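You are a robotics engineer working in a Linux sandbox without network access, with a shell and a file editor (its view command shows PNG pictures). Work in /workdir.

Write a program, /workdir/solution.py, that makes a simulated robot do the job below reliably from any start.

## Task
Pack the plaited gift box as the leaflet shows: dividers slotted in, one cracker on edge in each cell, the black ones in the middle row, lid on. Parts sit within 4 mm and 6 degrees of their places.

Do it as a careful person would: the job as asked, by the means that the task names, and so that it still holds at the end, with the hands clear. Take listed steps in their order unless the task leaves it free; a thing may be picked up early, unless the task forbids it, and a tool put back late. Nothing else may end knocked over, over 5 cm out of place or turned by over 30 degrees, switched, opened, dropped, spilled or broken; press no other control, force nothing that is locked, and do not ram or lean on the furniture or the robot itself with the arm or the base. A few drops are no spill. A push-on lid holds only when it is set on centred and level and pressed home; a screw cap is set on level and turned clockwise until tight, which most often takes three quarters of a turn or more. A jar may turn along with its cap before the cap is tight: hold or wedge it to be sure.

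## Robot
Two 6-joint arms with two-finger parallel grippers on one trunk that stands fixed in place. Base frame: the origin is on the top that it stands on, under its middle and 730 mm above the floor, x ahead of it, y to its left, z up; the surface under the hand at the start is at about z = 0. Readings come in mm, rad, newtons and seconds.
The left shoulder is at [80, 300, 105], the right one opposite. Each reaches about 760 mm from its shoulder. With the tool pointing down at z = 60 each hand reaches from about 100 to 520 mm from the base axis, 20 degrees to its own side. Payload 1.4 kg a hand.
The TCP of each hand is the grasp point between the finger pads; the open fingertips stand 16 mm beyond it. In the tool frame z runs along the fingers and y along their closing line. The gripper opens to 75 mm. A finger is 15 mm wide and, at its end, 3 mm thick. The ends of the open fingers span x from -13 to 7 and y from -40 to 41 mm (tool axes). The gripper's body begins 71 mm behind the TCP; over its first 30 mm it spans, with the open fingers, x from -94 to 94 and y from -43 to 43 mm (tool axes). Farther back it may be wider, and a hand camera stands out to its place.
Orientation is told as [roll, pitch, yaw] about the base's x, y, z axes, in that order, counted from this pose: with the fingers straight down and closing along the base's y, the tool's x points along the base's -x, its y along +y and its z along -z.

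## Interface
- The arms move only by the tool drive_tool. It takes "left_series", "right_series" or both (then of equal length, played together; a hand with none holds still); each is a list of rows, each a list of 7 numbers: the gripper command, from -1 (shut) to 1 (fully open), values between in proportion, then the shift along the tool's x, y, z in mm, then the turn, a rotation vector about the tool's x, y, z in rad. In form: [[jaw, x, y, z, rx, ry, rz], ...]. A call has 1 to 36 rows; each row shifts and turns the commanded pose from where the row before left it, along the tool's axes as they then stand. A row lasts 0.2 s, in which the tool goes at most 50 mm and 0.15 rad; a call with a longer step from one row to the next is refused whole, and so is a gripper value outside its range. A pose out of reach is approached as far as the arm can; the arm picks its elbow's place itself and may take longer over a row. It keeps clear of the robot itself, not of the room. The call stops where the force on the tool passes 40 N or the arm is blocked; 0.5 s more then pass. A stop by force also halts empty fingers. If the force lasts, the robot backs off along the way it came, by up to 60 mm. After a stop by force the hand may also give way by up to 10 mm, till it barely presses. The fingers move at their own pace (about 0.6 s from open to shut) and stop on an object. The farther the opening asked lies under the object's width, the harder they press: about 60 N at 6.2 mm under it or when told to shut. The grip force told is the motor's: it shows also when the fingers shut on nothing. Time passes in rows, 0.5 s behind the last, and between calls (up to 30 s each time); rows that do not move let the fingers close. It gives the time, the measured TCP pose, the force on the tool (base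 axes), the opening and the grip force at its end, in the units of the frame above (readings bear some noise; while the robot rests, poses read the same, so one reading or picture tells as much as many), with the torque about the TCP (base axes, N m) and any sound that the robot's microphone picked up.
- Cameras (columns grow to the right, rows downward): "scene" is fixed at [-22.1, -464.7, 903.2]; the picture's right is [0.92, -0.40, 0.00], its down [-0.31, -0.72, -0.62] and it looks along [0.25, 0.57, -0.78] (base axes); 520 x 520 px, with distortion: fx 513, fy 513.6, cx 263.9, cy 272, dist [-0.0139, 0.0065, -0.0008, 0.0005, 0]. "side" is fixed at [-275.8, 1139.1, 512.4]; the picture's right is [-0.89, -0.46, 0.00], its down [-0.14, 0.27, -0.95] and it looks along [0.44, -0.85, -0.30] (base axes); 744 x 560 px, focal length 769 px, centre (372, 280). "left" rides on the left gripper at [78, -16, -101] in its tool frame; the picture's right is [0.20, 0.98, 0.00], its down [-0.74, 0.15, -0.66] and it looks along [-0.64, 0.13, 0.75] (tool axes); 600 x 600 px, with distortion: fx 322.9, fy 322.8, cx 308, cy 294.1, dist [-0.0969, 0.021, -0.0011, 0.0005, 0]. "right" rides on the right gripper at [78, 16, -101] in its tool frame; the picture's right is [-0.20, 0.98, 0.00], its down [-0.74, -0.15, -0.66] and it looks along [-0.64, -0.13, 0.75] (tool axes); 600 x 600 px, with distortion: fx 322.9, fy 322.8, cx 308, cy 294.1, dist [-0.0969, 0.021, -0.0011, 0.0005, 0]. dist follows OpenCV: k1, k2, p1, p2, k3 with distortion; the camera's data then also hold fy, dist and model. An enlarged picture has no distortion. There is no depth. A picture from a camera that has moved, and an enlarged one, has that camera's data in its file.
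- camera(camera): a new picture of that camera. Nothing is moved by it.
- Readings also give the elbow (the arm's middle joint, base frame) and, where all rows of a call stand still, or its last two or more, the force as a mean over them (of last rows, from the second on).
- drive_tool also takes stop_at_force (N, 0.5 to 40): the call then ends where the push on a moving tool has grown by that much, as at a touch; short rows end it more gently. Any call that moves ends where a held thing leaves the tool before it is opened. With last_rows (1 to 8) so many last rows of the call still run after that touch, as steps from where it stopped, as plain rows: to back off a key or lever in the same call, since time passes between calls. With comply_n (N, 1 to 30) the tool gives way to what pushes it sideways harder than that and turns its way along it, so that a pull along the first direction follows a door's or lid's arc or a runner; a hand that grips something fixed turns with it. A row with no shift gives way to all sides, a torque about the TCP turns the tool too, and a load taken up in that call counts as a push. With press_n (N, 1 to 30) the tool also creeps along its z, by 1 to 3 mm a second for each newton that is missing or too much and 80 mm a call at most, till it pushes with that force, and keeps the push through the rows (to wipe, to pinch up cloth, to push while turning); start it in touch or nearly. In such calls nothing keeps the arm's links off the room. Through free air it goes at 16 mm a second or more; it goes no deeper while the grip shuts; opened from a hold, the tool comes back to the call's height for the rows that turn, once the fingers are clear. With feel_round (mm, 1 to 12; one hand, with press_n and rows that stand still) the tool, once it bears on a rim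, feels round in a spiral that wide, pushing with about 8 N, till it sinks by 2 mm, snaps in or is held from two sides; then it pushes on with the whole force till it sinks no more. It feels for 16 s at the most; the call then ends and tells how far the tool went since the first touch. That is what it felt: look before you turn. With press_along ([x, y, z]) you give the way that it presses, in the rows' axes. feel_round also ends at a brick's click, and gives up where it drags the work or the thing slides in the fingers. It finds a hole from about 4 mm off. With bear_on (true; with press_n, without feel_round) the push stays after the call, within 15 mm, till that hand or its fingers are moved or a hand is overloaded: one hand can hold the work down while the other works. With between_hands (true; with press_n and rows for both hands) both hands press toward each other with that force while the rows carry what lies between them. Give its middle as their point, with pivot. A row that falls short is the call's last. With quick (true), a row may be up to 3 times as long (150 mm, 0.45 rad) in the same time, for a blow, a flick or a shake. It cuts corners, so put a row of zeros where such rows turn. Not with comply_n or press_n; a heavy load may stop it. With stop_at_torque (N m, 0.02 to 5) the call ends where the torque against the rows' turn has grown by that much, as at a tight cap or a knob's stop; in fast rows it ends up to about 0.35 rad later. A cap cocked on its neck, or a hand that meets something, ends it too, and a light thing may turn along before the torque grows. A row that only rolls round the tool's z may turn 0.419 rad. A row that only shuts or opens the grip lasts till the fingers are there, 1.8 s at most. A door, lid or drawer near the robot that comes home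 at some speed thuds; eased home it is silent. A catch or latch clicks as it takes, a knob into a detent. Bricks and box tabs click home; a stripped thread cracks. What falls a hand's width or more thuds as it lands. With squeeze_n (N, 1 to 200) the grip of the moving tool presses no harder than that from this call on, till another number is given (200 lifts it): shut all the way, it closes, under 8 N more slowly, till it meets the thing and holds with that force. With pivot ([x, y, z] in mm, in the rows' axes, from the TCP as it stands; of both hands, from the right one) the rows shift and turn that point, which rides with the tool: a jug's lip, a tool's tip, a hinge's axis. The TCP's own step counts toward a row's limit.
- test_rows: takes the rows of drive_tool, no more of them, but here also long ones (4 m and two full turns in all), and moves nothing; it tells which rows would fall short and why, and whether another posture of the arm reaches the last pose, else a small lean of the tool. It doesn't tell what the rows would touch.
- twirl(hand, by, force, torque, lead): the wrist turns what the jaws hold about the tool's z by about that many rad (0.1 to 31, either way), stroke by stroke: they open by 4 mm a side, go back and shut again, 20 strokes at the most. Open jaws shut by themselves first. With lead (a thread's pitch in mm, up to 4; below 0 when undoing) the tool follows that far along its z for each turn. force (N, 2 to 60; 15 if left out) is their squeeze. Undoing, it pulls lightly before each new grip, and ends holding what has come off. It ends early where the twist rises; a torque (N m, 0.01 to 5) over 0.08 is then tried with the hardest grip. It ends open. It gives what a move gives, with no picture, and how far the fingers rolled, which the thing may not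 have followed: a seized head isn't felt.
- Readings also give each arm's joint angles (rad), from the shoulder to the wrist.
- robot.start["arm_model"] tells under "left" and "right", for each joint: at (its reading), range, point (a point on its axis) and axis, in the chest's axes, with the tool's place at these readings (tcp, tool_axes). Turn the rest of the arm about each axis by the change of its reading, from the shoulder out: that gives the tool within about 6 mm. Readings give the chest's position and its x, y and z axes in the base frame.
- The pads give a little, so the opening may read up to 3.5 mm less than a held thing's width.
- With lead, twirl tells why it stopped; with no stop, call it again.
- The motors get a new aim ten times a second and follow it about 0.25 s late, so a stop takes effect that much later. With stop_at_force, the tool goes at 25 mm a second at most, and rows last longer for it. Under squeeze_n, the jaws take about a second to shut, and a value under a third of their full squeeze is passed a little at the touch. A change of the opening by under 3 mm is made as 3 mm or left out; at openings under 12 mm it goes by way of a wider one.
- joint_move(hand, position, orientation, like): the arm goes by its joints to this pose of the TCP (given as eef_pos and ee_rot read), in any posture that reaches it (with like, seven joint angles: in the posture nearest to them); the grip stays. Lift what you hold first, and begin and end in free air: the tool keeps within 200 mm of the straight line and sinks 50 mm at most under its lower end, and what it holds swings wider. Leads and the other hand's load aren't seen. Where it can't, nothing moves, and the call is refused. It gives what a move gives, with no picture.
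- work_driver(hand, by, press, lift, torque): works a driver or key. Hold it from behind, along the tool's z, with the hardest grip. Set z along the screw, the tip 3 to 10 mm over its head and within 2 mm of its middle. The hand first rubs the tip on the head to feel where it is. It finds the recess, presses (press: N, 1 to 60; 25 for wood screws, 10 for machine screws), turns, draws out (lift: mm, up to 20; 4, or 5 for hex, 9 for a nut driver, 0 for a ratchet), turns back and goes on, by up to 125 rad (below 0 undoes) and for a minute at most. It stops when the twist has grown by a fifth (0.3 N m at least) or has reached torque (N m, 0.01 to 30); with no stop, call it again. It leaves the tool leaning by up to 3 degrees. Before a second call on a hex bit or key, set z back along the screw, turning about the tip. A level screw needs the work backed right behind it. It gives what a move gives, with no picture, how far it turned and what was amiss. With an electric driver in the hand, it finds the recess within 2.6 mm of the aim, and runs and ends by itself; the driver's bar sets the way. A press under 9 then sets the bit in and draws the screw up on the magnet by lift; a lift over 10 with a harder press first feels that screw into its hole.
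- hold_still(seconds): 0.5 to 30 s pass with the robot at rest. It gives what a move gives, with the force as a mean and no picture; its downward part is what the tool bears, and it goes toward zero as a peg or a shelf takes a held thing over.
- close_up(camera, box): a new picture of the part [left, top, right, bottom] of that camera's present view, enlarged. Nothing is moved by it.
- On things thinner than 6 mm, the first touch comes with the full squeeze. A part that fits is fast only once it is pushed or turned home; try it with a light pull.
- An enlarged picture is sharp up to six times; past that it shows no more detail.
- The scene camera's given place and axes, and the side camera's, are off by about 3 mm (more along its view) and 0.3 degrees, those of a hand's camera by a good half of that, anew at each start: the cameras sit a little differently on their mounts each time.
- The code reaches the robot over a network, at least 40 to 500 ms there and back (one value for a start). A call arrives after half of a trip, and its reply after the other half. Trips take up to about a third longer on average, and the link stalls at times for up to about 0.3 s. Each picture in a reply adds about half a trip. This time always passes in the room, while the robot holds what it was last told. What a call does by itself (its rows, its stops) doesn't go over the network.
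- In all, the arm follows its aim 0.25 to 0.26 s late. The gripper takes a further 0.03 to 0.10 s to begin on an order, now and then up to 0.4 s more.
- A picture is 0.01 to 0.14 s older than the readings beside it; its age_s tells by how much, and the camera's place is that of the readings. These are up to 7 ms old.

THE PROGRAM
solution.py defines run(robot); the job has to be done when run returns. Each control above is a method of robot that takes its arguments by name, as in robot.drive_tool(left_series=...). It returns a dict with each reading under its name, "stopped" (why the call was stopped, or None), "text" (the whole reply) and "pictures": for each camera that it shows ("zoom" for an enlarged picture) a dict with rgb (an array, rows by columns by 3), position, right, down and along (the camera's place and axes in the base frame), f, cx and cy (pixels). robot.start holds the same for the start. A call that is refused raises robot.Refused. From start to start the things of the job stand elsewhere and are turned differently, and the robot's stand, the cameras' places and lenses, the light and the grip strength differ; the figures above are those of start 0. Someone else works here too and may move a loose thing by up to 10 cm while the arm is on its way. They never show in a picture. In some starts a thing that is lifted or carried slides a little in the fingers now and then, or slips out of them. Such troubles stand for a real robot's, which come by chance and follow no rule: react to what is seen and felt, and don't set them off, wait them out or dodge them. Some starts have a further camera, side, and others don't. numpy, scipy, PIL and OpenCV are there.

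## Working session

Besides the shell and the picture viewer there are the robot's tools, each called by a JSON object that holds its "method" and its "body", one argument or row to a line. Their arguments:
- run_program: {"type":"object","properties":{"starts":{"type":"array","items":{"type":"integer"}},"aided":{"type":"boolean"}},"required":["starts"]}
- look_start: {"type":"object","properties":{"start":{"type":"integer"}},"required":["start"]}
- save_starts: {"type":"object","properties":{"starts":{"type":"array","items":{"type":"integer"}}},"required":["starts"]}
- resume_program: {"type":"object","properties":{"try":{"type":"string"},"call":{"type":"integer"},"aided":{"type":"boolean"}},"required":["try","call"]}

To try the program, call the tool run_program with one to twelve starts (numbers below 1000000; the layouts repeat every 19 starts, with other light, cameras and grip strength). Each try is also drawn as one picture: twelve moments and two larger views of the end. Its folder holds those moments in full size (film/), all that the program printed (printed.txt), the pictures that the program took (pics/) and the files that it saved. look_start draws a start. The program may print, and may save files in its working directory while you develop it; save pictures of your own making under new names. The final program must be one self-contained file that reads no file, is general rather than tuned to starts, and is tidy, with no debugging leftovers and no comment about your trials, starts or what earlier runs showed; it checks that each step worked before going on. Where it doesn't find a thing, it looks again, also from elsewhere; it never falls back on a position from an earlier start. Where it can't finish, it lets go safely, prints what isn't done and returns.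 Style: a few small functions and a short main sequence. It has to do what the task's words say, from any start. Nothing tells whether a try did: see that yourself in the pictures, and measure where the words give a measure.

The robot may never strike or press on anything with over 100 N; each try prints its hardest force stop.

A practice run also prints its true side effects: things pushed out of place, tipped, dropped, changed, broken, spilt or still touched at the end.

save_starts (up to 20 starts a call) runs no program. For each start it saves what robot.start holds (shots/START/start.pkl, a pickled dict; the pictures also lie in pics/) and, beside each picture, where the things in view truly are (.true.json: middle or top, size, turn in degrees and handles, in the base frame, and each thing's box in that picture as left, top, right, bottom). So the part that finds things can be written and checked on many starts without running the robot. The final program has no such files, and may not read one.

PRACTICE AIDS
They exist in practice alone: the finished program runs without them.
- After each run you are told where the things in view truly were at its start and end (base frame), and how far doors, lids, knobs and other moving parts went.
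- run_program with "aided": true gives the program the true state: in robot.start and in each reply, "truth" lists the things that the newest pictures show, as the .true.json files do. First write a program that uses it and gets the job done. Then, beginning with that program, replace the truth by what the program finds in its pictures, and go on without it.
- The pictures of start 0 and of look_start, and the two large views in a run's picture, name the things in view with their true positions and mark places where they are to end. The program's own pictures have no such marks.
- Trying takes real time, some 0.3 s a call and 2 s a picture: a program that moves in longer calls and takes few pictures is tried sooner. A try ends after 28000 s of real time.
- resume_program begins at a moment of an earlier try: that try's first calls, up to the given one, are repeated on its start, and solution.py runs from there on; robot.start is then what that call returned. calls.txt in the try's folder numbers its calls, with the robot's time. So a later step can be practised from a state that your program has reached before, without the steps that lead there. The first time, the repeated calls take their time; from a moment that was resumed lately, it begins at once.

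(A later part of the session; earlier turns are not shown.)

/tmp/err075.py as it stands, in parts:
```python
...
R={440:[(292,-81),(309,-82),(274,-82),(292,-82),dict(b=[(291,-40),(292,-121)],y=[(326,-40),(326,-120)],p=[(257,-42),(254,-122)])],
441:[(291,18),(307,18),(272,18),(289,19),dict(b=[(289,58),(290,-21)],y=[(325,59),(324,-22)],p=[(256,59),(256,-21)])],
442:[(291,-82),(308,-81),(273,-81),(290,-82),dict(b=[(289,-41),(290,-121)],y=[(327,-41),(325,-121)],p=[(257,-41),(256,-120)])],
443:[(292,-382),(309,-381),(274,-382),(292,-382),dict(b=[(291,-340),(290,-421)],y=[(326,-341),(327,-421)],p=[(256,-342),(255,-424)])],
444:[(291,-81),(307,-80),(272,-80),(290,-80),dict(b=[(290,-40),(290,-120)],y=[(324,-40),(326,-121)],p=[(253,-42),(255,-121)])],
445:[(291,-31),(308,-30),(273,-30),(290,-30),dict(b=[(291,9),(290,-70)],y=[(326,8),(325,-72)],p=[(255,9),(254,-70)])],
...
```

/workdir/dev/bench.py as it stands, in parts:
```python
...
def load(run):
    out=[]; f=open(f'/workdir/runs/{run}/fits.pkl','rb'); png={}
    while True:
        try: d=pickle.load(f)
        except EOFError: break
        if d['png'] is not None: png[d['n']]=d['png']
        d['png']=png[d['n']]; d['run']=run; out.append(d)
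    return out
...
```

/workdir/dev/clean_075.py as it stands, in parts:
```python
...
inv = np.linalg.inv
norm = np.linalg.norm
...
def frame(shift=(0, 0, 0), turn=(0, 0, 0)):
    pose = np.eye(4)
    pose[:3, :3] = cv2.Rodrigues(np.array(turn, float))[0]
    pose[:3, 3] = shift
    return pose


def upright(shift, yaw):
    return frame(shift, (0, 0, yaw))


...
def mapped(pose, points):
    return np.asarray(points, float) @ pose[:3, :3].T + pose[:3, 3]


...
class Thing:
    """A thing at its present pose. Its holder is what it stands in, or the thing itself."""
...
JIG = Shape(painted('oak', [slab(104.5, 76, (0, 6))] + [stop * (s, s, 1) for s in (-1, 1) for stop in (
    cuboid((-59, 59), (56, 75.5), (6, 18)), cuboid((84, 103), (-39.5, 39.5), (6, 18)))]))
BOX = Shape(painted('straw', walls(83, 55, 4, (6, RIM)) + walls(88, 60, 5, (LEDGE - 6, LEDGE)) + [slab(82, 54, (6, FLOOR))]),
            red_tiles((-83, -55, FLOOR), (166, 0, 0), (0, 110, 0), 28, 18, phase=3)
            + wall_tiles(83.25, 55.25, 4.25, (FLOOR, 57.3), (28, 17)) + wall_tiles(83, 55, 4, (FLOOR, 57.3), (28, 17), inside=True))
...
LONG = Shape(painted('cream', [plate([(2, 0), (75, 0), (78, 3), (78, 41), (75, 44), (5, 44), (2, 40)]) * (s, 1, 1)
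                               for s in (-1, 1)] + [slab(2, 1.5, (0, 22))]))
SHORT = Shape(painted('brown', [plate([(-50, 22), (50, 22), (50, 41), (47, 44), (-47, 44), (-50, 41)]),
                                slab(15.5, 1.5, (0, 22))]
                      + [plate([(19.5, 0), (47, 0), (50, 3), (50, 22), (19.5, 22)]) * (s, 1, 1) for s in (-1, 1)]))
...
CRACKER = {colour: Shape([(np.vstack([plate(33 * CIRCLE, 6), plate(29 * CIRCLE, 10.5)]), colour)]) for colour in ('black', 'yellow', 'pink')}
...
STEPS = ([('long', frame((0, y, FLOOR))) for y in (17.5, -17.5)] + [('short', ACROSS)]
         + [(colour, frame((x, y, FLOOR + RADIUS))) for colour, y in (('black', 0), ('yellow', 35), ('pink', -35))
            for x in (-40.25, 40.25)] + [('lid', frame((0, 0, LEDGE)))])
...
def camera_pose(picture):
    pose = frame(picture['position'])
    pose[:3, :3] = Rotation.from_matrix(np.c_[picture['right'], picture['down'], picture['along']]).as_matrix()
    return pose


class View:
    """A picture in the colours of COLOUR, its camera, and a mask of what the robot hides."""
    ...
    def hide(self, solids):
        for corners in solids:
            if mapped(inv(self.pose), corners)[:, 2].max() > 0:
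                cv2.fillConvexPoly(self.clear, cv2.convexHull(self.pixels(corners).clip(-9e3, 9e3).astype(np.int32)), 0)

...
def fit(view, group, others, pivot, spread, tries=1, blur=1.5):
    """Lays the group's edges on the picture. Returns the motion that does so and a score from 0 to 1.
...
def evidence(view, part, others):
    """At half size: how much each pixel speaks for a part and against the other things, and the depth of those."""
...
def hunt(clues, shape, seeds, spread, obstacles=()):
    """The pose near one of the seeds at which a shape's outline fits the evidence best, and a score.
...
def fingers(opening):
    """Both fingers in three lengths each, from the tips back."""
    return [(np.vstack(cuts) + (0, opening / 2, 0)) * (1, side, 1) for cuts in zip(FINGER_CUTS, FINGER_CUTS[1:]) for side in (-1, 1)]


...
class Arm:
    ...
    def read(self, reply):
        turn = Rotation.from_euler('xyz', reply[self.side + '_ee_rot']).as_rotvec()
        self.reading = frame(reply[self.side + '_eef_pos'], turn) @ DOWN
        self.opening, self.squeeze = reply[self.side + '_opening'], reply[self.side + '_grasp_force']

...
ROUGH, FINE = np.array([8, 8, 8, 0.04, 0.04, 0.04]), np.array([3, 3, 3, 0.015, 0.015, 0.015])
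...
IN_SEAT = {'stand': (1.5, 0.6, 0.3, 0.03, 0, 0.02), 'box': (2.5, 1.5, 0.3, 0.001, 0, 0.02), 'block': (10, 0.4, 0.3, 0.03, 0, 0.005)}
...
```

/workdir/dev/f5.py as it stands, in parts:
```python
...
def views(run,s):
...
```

View /workdir/pics/a.png

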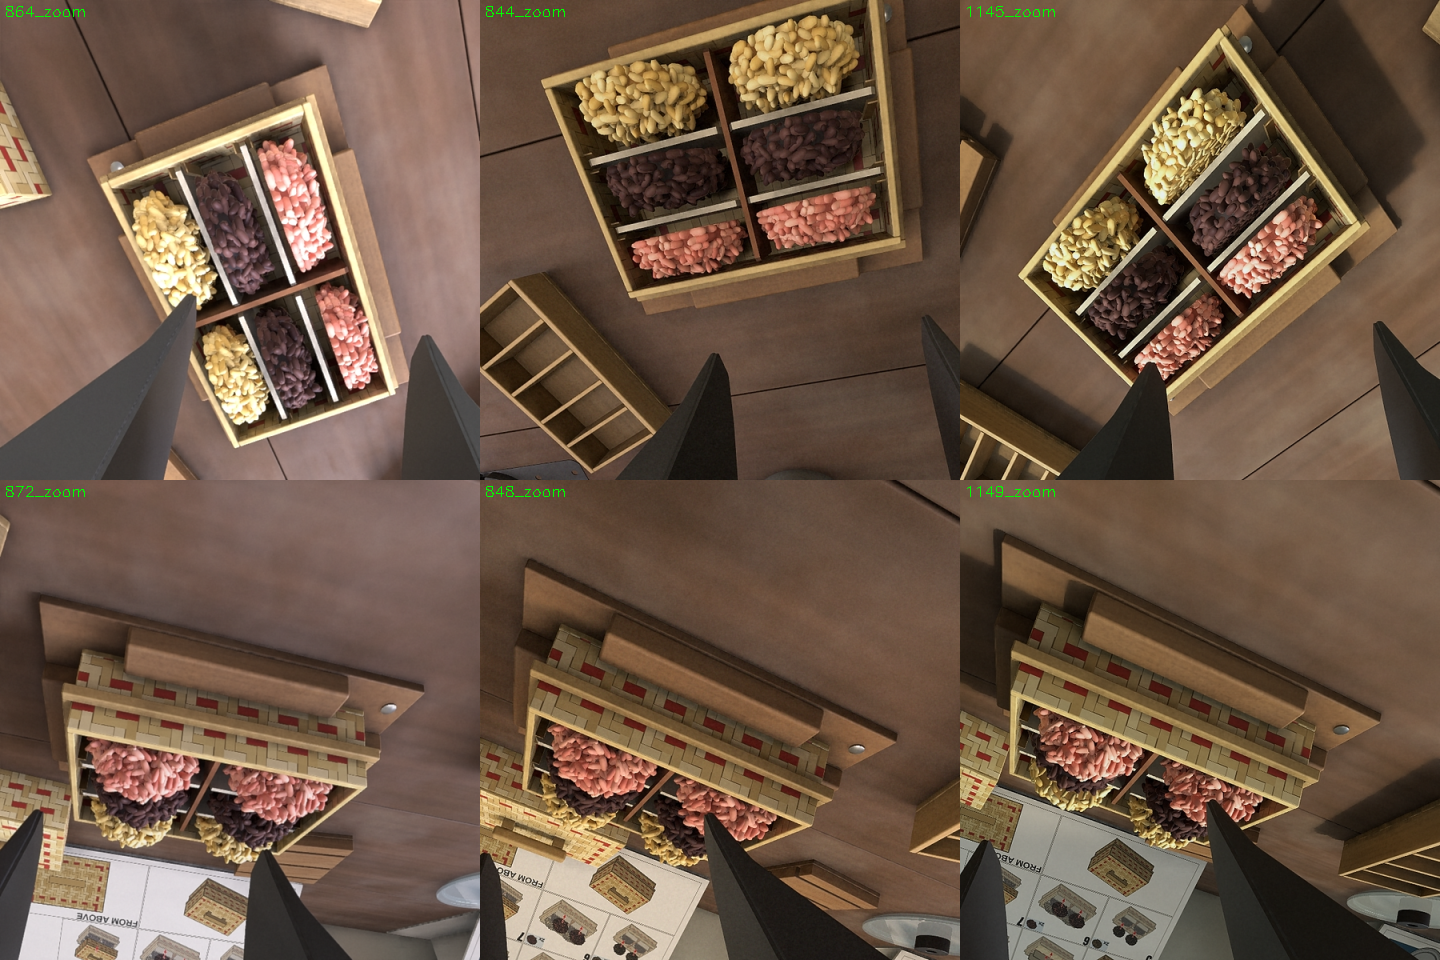

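```bash
cd /workdir; cat dev/an20.py | head -60; cat runs/075_start451/pics/864_zoom.json 2>/dev/null | head -40; nproc
```

```text
import re,sys,glob,numpy as np
np.set_printoptions(precision=1,suppress=True,linewidth=200)
rows=[]
num=lambda s:np.array([float(v) for v in re.findall(r'-?\d+\.?\d*',s)])
for run in sorted(sum([glob.glob('/workdir/runs/%s_start*'%a) for a in sys.argv[1:]],[])):
    S={}; cur=None; P=[]
    for l in open(run+'/log.txt'):
        if l.startswith('== '):
            w=l.split(); cur=dict(name=w[1],arm=w[2],ax=num(l.split('[')[1].split(']')[0]),run=run[-12:],again=0,T=[],src=num(l.split('[')[2].split(']')[0]))
        if l.startswith('TROUBLE lid'): break
        if l.startswith('AGAIN') and cur: cur['again']+=1
        if l.startswith('ERR') and cur: cur['err']=num(l.split('[')[1].split(']')[0])
        if l.startswith('GRIP') and cur: cur['grip']=num(l.split('[')[1].split(']')[0])
        if l.startswith('      T '):
            for n,x,y,z,a,t in re.findall(r'(\w+)\((-?\d+),(-?\d+),(-?\d+)\)y(-?\d+) t(\d+)',l):
                x,y,z=int(x),int(y),int(z)
                if abs(x)<55 and abs(y)<70: S[(n,int(np.sign(y)) if n in('black','yellow','pink') else int(np.sign(x)) if n=='long' else 0)]=np.array((x,y,z,int(a),int(t)))
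        if l.startswith('FOUND') and cur and 'err' in cur and 'est' not in cur and cur['name'] in('black','yellow','pink'):
            cur['est']=num(l.split(' at [')[1].split(']')[0]); k=(cur['name'],int(np.sign(cur['est'][1])))
            if k in S:
                c=np.mean([S[q][:2] for q in S if q[0] in('long','short','box')],0); goal=np.array([dict(black=0,yellow=35,pink=-35)[k[0]],40.25*k[1]])
                cur.update(k=k,yaw=S[k][3],goal=goal,first=S[k][:2]-c-goal,e=cur['est'][:2]-goal); P.append(cur)
    if not P: continue
    c=np.mean([S[q][:2] for q in S if q[0] in('long','short','box')],0)
    for p in P:
        p['last']=[q for q in P if q['k']==p['k']][-1] is p; p['final']=S[p['k']][:2]-c-p['goal']; p['nth']=[id(q) for q in P if q['k']==p['k']].index(id(p))
    rows+=P
F=np.array([p['first'] for p in rows]); E=np.array([p['e'] for p in rows]); L=np.array([p['last'] for p in rows]); Z=np.array([p['final'] for p in rows]); N=np.array([p['nth'] for p in rows])
print(len(rows),'first sd',F[N==0].std(0),'mean',F[N==0].mean(0),'est-true sd',(E-F).std(0),'mean',(E-F).mean(0),'re-picked',(~L).sum())
print('final sd',Z[L].std(0),'drift sd',(Z-F)[L].std(0),'n>3',(np.hypot(*Z[L].T)>3).sum(),'n>3.5',(np.hypot(*Z[L].T)>3.5).sum(),'n>4',(np.hypot(*Z[L].T)>4).sum(),'of',L.sum())
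for arm in('left','right'):
  for sg in(-1,1):
    for side in(-1,1):
        X=np.array([p['first'] for p in rows if p['arm']==arm and np.sign(p['ax'][0])==sg and p['k'][1]==side and p['nth']==0])
        if len(X): print(arm,sg,side,len(X),X.mean(0),X.std(0))
for p in rows:
    if p['last'] and np.hypot(*p['final'])>2.9: print(p['run'],p['k'],p['arm'],'nth',p['nth'],'again',p['again'],'first',p['first'],'est',p['e'],'final',p['final'],'err',p['err'][:3],'grip',p['grip'][:3])
print('residuals')
import collections
for key in (lambda p:p['name'],lambda p:(p['arm'],p['k'][1]),lambda p:(p['name'],p['k'][1],p['arm']),lambda p:(p['name'],int(np.sign(p['yaw'])),int(np.sign(p['src'][1])))):
    G=collections.defaultdict(list)
    for p in rows:
        if p['nth']==0: G[key(p)].append(np.r_[p['e']-p['first'],p['first']])
    for k in sorted(G):
        if len(G[k])>4: print(k,len(G[k]),np.mean(G[k],0),np.std(G[k],0))
    print()
print(np.polyfit(F[:,0],E[:,0],1),np.polyfit(F[:,1],E[:,1],1))
2
```

```bash
cd /workdir; cat dev/bench.py | head -50; ls runs/075_start451/pics | sed -n 1,12p; f=$(ls runs/075_start451/pics/*zoom.json | tail -1); cat $f
```

```text
import pickle,sys,time,os
def lib(*files):
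    g={'note':lambda *a,**k:None}
    exec(''.join(open('/workdir/dev/'+f).read() for f in files),g); return g
G=lib('p1_geom.py','p2_models.py','p3_vision.py','p4_arm.py','p5_plan.py'); globals().update({k:v for k,v in G.items() if not k.startswith('__')})
np.set_printoptions(precision=2,suppress=True,linewidth=180)
def shape(n): return CRACKER[n[1:]] if n[0]=='C' and n[1:] in CRACKER else G[n]
def load(run):
    out=[]; f=open(f'/workdir/runs/{run}/fits.pkl','rb'); png={}
    while True:
        try: d=pickle.load(f)
        except EOFError: break
        if d['png'] is not None: png[d['n']]=d['png']
        d['png']=png[d['n']]; d['run']=run; out.append(d)
    return out
def mkview(d):
    rgb=cv2.imdecode(d['png'],1); P=d['pose']; K=d['lens']
    v=View(dict(rgb=rgb,position=P[:3,3],right=P[:3,0],down=P[:3,1],along=P[:3,2],f=K[0,0],fy=K[1,1],cx=K[0,2]+.5,cy=K[1,2]+.5)); v.rgb=rgb
    v.clear=np.unpackbits(d['clear'])[:v.clear.size].reshape(v.clear.shape); return v
def things(L,M=np.eye(4)): return [Thing(n,shape(s),M@p) for n,s,p in L]
def draw(v,group,others=(),im=None,col=(255,255,0)):
    im=v.rgb[:,:,::-1].copy() if im is None else im
    for u in visible_edges(v,group,others)[1]: cv2.circle(im,(int(u[0]*16),int(u[1]*16)),12,col,-1,cv2.LINE_AA,4)
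    return im
def save(*ims,cols=None,name='a'):
    H=max(i.shape[0] for i in ims); W=max(i.shape[1] for i in ims); cols=cols or len(ims)
    ims=[np.pad(i,((0,H-i.shape[0]),(0,W-i.shape[1]),(0,0))) for i in ims]
    while len(ims)%cols: ims.append(ims[0]*0)
    cv2.imwrite(f'/workdir/pics/{name}.png',np.vstack([np.hstack(ims[i:i+cols]) for i in range(0,len(ims),cols)]))
def perr(a,b):
    D=inv(b)@a; return np.r_[D[:3,3],np.degrees(turn_of(D))]
000_left.json
000_left.png
000_right.json
000_right.png
000_scene.json
000_scene.png
000_side.json
000_side.png
007_zoom.json
007_zoom.png
008_zoom.json
008_zoom.png
{"position": [108.8, 330.6, 186.4], "right": [0.8123, 0.5714, -0.1164], "down": [0.22, -0.1153, 0.9686], "along": [0.5402, -0.8125, -0.2194], "f": 764.5, "cx": 280.0, "cy": 478.0, "age_s": 0.03}
```

```bash
cd /workdir; cat > dev/an32.py <<'E'
import sys,glob,json,os,re,pickle
G={}
exec(open('/workdir/dev/clean_075.py').read(),G); globals().update({k:v for k,v in G.items() if not k.startswith('__')})
np.set_printoptions(precision=1,suppress=True,linewidth=200)
exec(open('/tmp/err075.py').read().split('for s,')[0])
def pic(f):
    j=json.load(open(f)); j['rgb']=cv2.imread(f[:-5]+'.png')[:,:,::-1]; return j
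def mount(side):
    s=-1 if side=='left' else 1
    return camera_pose(dict(position=(78,16*s,-101),right=(-.2*s,.98,0),down=(-.74,-.15*s,-.66),along=(-.64,-.13*s,.75)))
out={}
for s in map(int,sys.argv[1:]):
    lid,a,b,sh,cr=R[s]; c=np.mean([a,b,sh],0)
    fs=sorted(glob.glob(f'/workdir/runs/075_start{s}/pics/*_zoom.json'),key=lambda f:int(os.path.basename(f).split('_')[0]))
    J=[json.load(open(f)) for f in fs]; P=np.array([j['position'] for j in J]); N=[int(os.path.basename(f).split('_')[0]) for f in fs]
    trip=[i for i in range(len(fs)-5) if all(norm(P[i+k]-P[i+k+1])<3 and N[i+k+1]==N[i+k]+1 for k in(0,2,4)) and norm(P[i]-P[i+2])>60 and norm(P[i+2]-P[i+4])>60 and P[i][2]<500 and P[i+4][2]<500]
    B=upright((*c,0),-np.pi/2); box=Thing('box',BOX,B); jig=Thing('jig',JIG,upright((290,round(c[1]/10)*10,0),-np.pi/2))
    parts=[Thing(n,LONG if n=='long' else SHORT if n=='short' else CRACKER[n],B@p) for n,p in STEPS[:-1]]
    i=trip[-1]; views=[]
    for k in (1,3,5):
        v=View(pic(fs[i+k])); 
        for side in('left','right'):
            T=v.pose@inv(mount(side)); v.hide([mapped(T,f+g) for f in fingers(75) for g in((1,-1.5,1),(1,1.5,1))])
        for spread,tries in((ROUGH,5),(FINE,2)):
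            m,sc=fit(v,[box,jig,*parts],[],frame(v.pose[:3,3]),spread,tries); v.pose=inv(m)@v.pose
        views.append(v)
    print(s,'triples',[N[i] for i in trip])
    for p in parts[3:]:
        others=[t for t in [box,jig,*parts] if t is not p]
        pose,sc=hunt([evidence(v,p,others) for v in views],p.shape,[p.pose],np.diag(IN_SEAT['box']))
        t=[np.array(q)-p.pose[:2,3] for q in cr[p.name[0]] if norm(np.array(q)-p.pose[:2,3])<15]
        print('  ',p.name,(p.pose[:2,3]-c),'est',(pose-p.pose)[:3,3],'score %.2f'%sc,'true',t[0] if t else None,flush=True)
E
(timeout 560 python3 dev/an32.py 447 448 449 451 > /tmp/a1.txt 2>&1 &  timeout 560 python3 dev/an32.py 440 443 444 450 > /tmp/a2.txt 2>&1; wait); cat /tmp/a1.txt /tmp/a2.txt
```

```text
447 triples [360, 365, 459, 464, 565, 569, 662, 666, 762, 766, 863, 867]
   black [ 0.  40.2] est [2.  1.2 0.1] score 0.22 true [1.3 0.8]
   black [  0.  -40.2] est [ 0.5  2.2 -0.4] score 0.20 true [1.3 1.2]
   yellow [35.  40.2] est [ 0.2  0.4 -0.2] score 0.18 true [-0.7  0.8]
   yellow [ 35.  -40.2] est [ 3.1  0.4 -0.1] score 0.19 true [0.3 1.2]
   pink [-35.   40.2] est [-1.3 -0.2 -0.3] score 0.33 true None
   pink [-35.  -40.2] est [ 2.1 -0.9  0.1] score 0.36 true [ 1.3 -0.8]
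448 triples [328, 332, 427, 431, 525, 529, 643, 647, 743, 747, 843, 847]
   black [ 0.  40.2] est [0.5 0.7 0.2] score 0.15 true [0.3 0.1]
   black [  0.  -40.2] est [0.5 2.  0.2] score 0.15 true [0.3 1.6]
   yellow [35.  40.2] est [ 1.3 -0.5  0.6] score 0.15 true [0.3 0.1]
   yellow [ 35.  -40.2] est [0.4 0.4 0.2] score 0.18 true [-1.7  0.6]
   pink [-35.   40.2] est [-0.8  0.1  0.1] score 0.19 true None
   pink [-35.  -40.2] est [0.4 0.9 0.1] score 0.27 true [0.3 1.6]
449 triples [344, 349, 452, 456, 551, 556, 649, 653, 749, 753, 918, 922, 1007, 1011, 1056, 1060, 1144, 1148]
   black [ 0.  40.2] est [ 1.  -1.8 -0.1] score 0.20 true None
   black [  0.  -40.2] est [-0.9 -1.4 -0.4] score 0.15 true [-1.3  1.2]
   yellow [35.  40.2] est [ 2.7 -0.6  0.2] score 0.16 true [-1.3  0.8]
   yellow [ 35.  -40.2] est [1.4 1.9 0.1] score 0.15 true [-0.3  2.2]
   pink [-35.   40.2] est [-0.2  1.3  0.3] score 0.25 true [-1.3  0.8]
   pink [-35.  -40.2] est [ 2.1  2.5 -0.4] score 0.28 true [1.7 3.2]
451 triples [296, 300, 395, 400, 569, 573, 690, 695, 790, 794, 891, 895]
   black [ 0.  40.2] est [-1.2 -0.8  0. ] score 0.19 true [0.3 0.8]
   black [  0.  -40.2] est [-1.5  1.1 -0.1] score 0.19 true [-0.7  2.2]
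   yellow [35.  40.2] est [ 4.1 -3.2  0.3] score 0.17 true [3.3 0.8]
   yellow [ 35.  -40.2] est [-3.   1.1 -0.3] score 0.16 true [-0.7  1.2]
   pink [-35.   40.2] est [-0.6 -0.4  0.3] score 0.23 true [-0.7  0.8]
   pink [-35.  -40.2] est [ 1.6 -2.5  0.3] score 0.27 true [1.3 1.2]
440 triples [293, 297, 398, 402, 496, 500, 593, 598, 726, 730, 826, 830]
   black [ 0.  40.2] est [-0.2 -1.1 -0. ] score 0.15 true [-0.7  1.8]
   black [  0.  -40.2] est [ 0.7  1.7 -0.2] score 0.20 true [0.3 1.2]
   yellow [35.  40.2] est [1.6 1.3 0.7] score 0.15 true [-0.7  1.8]
   yellow [ 35.  -40.2] est [-3.6  0.4 -0.2] score 0.15 true [-0.7  2.2]
   pink [-35.   40.2] est [-0.3 -1.6  0.2] score 0.23 true [ 0.3 -0.2]
   pink [-35.  -40.2] est [-0.8  0.4 -0.2] score 0.26 true [-2.7  0.2]
443 triples [292, 297, 392, 396, 492, 496, 591, 596, 688, 692, 817, 821]
   black [ 0.  40.2] est [-3.   1.7 -0.6] score 0.19 true [-0.7  1.4]
   black [  0.  -40.2] est [-0.1  1.2 -0.5] score 0.22 true [-1.7  0.9]
   yellow [35.  40.2] est [-1.   2.2 -0. ] score 0.18 true [-0.7  0.4]
   yellow [ 35.  -40.2] est [6.6 0.7 0.5] score 0.19 true [0.3 0.9]
   pink [-35.   40.2] est [-2.4  0.4 -0.1] score 0.27 true [-0.7 -0.6]
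   pink [-35.  -40.2] est [ 0.4 -0.9 -0.4] score 0.33 true [-1.7 -2.1]
444 triples [288, 292, 397, 401, 495, 499, 593, 597, 695, 699, 796, 800]
   black [ 0.  40.2] est [-1.4 -2.   0.3] score 0.13 true [ 0.3 -0.2]
   black [  0.  -40.2] est [-1.2  1.6 -0.5] score 0.11 true [0.3 0.2]
   yellow [35.  40.2] est [4.5 0.5 0.3] score 0.15 true [-0.7 -0.2]
   yellow [ 35.  -40.2] est [-1.9 -0.4 -0.4] score 0.15 true [ 1.3 -0.8]
   pink [-35.   40.2] est [-0.9 -1.2 -0.2] score 0.22 true [-1.7 -2.2]
   pink [-35.  -40.2] est [-0.7  0.3 -0.6] score 0.24 true [ 0.3 -0.8]
450 triples [419, 424, 529, 533, 626, 631, 724, 728, 824, 828, 928, 932]
   black [ 0.  40.2] est [-1.  -3.2 -0.1] score 0.11 true [ 1.  -1.6]
   black [  0.  -40.2] est [0.  2.7 0.1] score 0.14 true [ 0.  -1.1]
   yellow [35.  40.2] est [ 0.4 -0.7  0.3] score 0.12 true [2.  1.4]
   yellow [ 35.  -40.2] est [ 2.1 -0.8 -0.1] score 0.18 true [ 0.  -1.1]
   pink [-35.   40.2] est [ 0.1 -0.1 -0. ] score 0.21 true [ 0.  -0.6]
   pink [-35.  -40.2] est [-0.9 -0.4 -0.2] score 0.25 true [-1.  -1.1]
```

```bash
cd /workdir; python3 - <<'E'
s=open('dev/an32.py').read()
head=s[:s.index('    i=trip[-1]')]
body='''    trip=[i for i in trip if i-2 not in trip]
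    print(s,'triples',[N[i] for i in trip])
    seen=[]
    for i in trip:
        left=[p for p in parts[3:] if p not in seen]
        views=[]
        for k in (1,3,5):
            v=View(pic(fs[i+k]))
            for side in('left','right'):
                T=v.pose@inv(mount(side)); v.hide([mapped(T,f+g) for f in fingers(75) for g in((1,-1.5,1),(1,1.5,1))])
            for spread,tries in((ROUGH,5),(FINE,2)):
                m,sc=fit(v,[box,jig,*parts[:3],*seen],[],frame(v.pose[:3,3]),spread,tries); v.pose=inv(m)@v.pose
            views.append(v)
        p=left[0] if left else seen[-1]
        if s==449 and N[i] in(1007,1056): p=seen[-1]
        others=[t for t in [box,jig,*parts[:3],*seen] if t is not p]
        pose,sc=hunt([evidence(v,p,others) for v in views],p.shape,[p.pose],np.diag(IN_SEAT['box']))
        t=[np.array(q)-p.pose[:2,3] for q in cr[p.name[0]] if norm(np.array(q)-p.pose[:2,3])<15]
        print('  ',N[i],p.name,(p.pose[:2,3]-c),'est',(pose-p.pose)[:3,3],'score %.2f'%sc,'true',t[0] if t else None,flush=True)
        if p not in seen: seen.append(p)
'''
open('dev/an32.py','w').write(head+body)
E
(timeout 570 python3 dev/an32.py 447 448 449 451 > /tmp/a1.txt 2>&1 &  timeout 570 python3 dev/an32.py 440 443 444 450 > /tmp/a2.txt 2>&1; wait); cat /tmp/a1.txt /tmp/a2.txt
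```

```text
447 triples [360, 459, 565, 662, 762, 863]
   360 black [ 0.  40.2] est [ 1.3 -0.1 -0.6] score 0.47 true [1.3 0.8]
   459 black [  0.  -40.2] est [2.3 2.4 0. ] score 0.44 true [1.3 1.2]
   565 yellow [35.  40.2] est [ 1.3  0.1 -0.6] score 0.31 true [-0.7  0.8]
   662 yellow [ 35.  -40.2] est [ 0.9 -0.7  0.3] score 0.27 true [0.3 1.2]
   762 pink [-35.   40.2] est [-2.1  0.3  0. ] score 0.49 true None
   863 pink [-35.  -40.2] est [ 1.8 -1.   0. ] score 0.50 true [ 1.3 -0.8]
448 triples [328, 427, 525, 643, 743, 843]
   328 black [ 0.  40.2] est [ 1.  -0.7 -0.4] score 0.49 true [0.3 0.1]
   427 black [  0.  -40.2] est [ 0.7  2.1 -0.3] score 0.46 true [0.3 1.6]
   525 yellow [35.  40.2] est [ 1.3 -0.7  0.6] score 0.32 true [0.3 0.1]
   643 yellow [ 35.  -40.2] est [ 0.8 -0.4  0.5] score 0.37 true [-1.7  0.6]
   743 pink [-35.   40.2] est [-0.5  1.8  0.2] score 0.49 true None
   843 pink [-35.  -40.2] est [ 1.4  1.  -0. ] score 0.45 true [0.3 1.6]
449 triples [344, 452, 551, 649, 749, 918, 1007, 1056, 1144]
   344 black [ 0.  40.2] est [ 1.7  1.  -0.6] score 0.47 true None
   452 black [  0.  -40.2] est [-1.6  0.6 -0.4] score 0.42 true [-1.3  1.2]
   551 yellow [35.  40.2] est [0.1 2.4 0.8] score 0.24 true [-1.3  0.8]
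   649 yellow [ 35.  -40.2] est [-0.7 -0.5 -0.6] score 0.25 true [-0.3  2.2]
   749 pink [-35.   40.2] est [-0.6  0.5  0.1] score 0.46 true [-1.3  0.8]
   918 pink [-35.  -40.2] est [ 0.3 -4.6 -0.2] score 0.44 true [1.7 3.2]
   1007 pink [-35.  -40.2] est [ 0.6 -3.3  0.3] score 0.46 true [1.7 3.2]
   1056 pink [-35.  -40.2] est [ 0.3 -3.5 -0.1] score 0.44 true [1.7 3.2]
   1144 pink [-35.  -40.2] est [ 1.4  1.6 -0.3] score 0.46 true [1.7 3.2]
451 triples [296, 395, 569, 690, 790, 891]
   296 black [ 0.  40.2] est [ 0.  -1.1 -0.1] score 0.47 true [0.3 0.8]
   395 black [  0.  -40.2] est [-1.1  2.1  0.2] score 0.46 true [-0.7  2.2]
   569 yellow [35.  40.2] est [ 2.9  0.4 -0.3] score 0.31 true [3.3 0.8]
   690 yellow [ 35.  -40.2] est [-1.1  0.1 -0.5] score 0.28 true [-0.7  1.2]
   790 pink [-35.   40.2] est [-0.4 -0.7 -0.1] score 0.50 true [-0.7  0.8]
   891 pink [-35.  -40.2] est [ 1.3 -0.7  0.1] score 0.45 true [1.3 1.2]
440 triples [293, 398, 496, 593, 726, 826]
   293 black [ 0.  40.2] est [-0.   0.3 -0.2] score 0.44 true [-0.7  1.8]
   398 black [  0.  -40.2] est [ 1.1  2.1 -0.3] score 0.47 true [0.3 1.2]
   496 yellow [35.  40.2] est [1.4 0.7 0.6] score 0.34 true [-0.7  1.8]
   593 yellow [ 35.  -40.2] est [-0.6 -0.2 -0.3] score 0.26 true [-0.7  2.2]
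   726 pink [-35.   40.2] est [ 0.9 -1.  -0.3] score 0.33 true [ 0.3 -0.2]
   826 pink [-35.  -40.2] est [-1.4 -0.1 -0.2] score 0.45 true [-2.7  0.2]
443 triples [292, 392, 492, 591, 688, 817]
   292 black [ 0.  40.2] est [-0.8 -0.7 -1. ] score 0.45 true [-0.7  1.4]
   392 black [  0.  -40.2] est [-0.5  2.7 -0.2] score 0.49 true [-1.7  0.9]
   492 yellow [35.  40.2] est [-0.8  0.8 -0.9] score 0.27 true [-0.7  0.4]
   591 yellow [ 35.  -40.2] est [1.  0.7 0. ] score 0.31 true [0.3 0.9]
   688 pink [-35.   40.2] est [-3.8 -0.2 -0.6] score 0.53 true [-0.7 -0.6]
   817 pink [-35.  -40.2] est [-0.8 -1.  -0.2] score 0.52 true [-1.7 -2.1]
444 triples [288, 397, 495, 593, 695, 796]
   288 black [ 0.  40.2] est [1.5 1.5 0.2] score 0.54 true [ 0.3 -0.2]
   397 black [  0.  -40.2] est [-0.5  0.2 -0.3] score 0.43 true [0.3 0.2]
   495 yellow [35.  40.2] est [1.5 1.  0.5] score 0.33 true [-0.7 -0.2]
   593 yellow [ 35.  -40.2] est [-0.3 -0.5 -0.6] score 0.29 true [ 1.3 -0.8]
   695 pink [-35.   40.2] est [-0.1 -1.1 -0.1] score 0.47 true [-1.7 -2.2]
   796 pink [-35.  -40.2] est [-0.1  0.3 -0.9] score 0.42 true [ 0.3 -0.8]
450 triples [419, 529, 626, 724, 824, 928]
   419 black [ 0.  40.2] est [1.  0.3 0. ] score 0.52 true [ 1.  -1.6]
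   529 black [  0.  -40.2] est [-0.4  0.1 -0.7] score 0.43 true [ 0.  -1.1]
   626 yellow [35.  40.2] est [1.3 3.3 0.5] score 0.31 true [2.  1.4]
   724 yellow [ 35.  -40.2] est [ 1.3 -1.6  0.3] score 0.27 true [ 0.  -1.1]
   824 pink [-35.   40.2] est [ 0.4  0.  -0.2] score 0.48 true [ 0.  -0.6]
   928 pink [-35.  -40.2] est [-0.4 -0.9 -0.3] score 0.42 true [-1.  -1.1]
```

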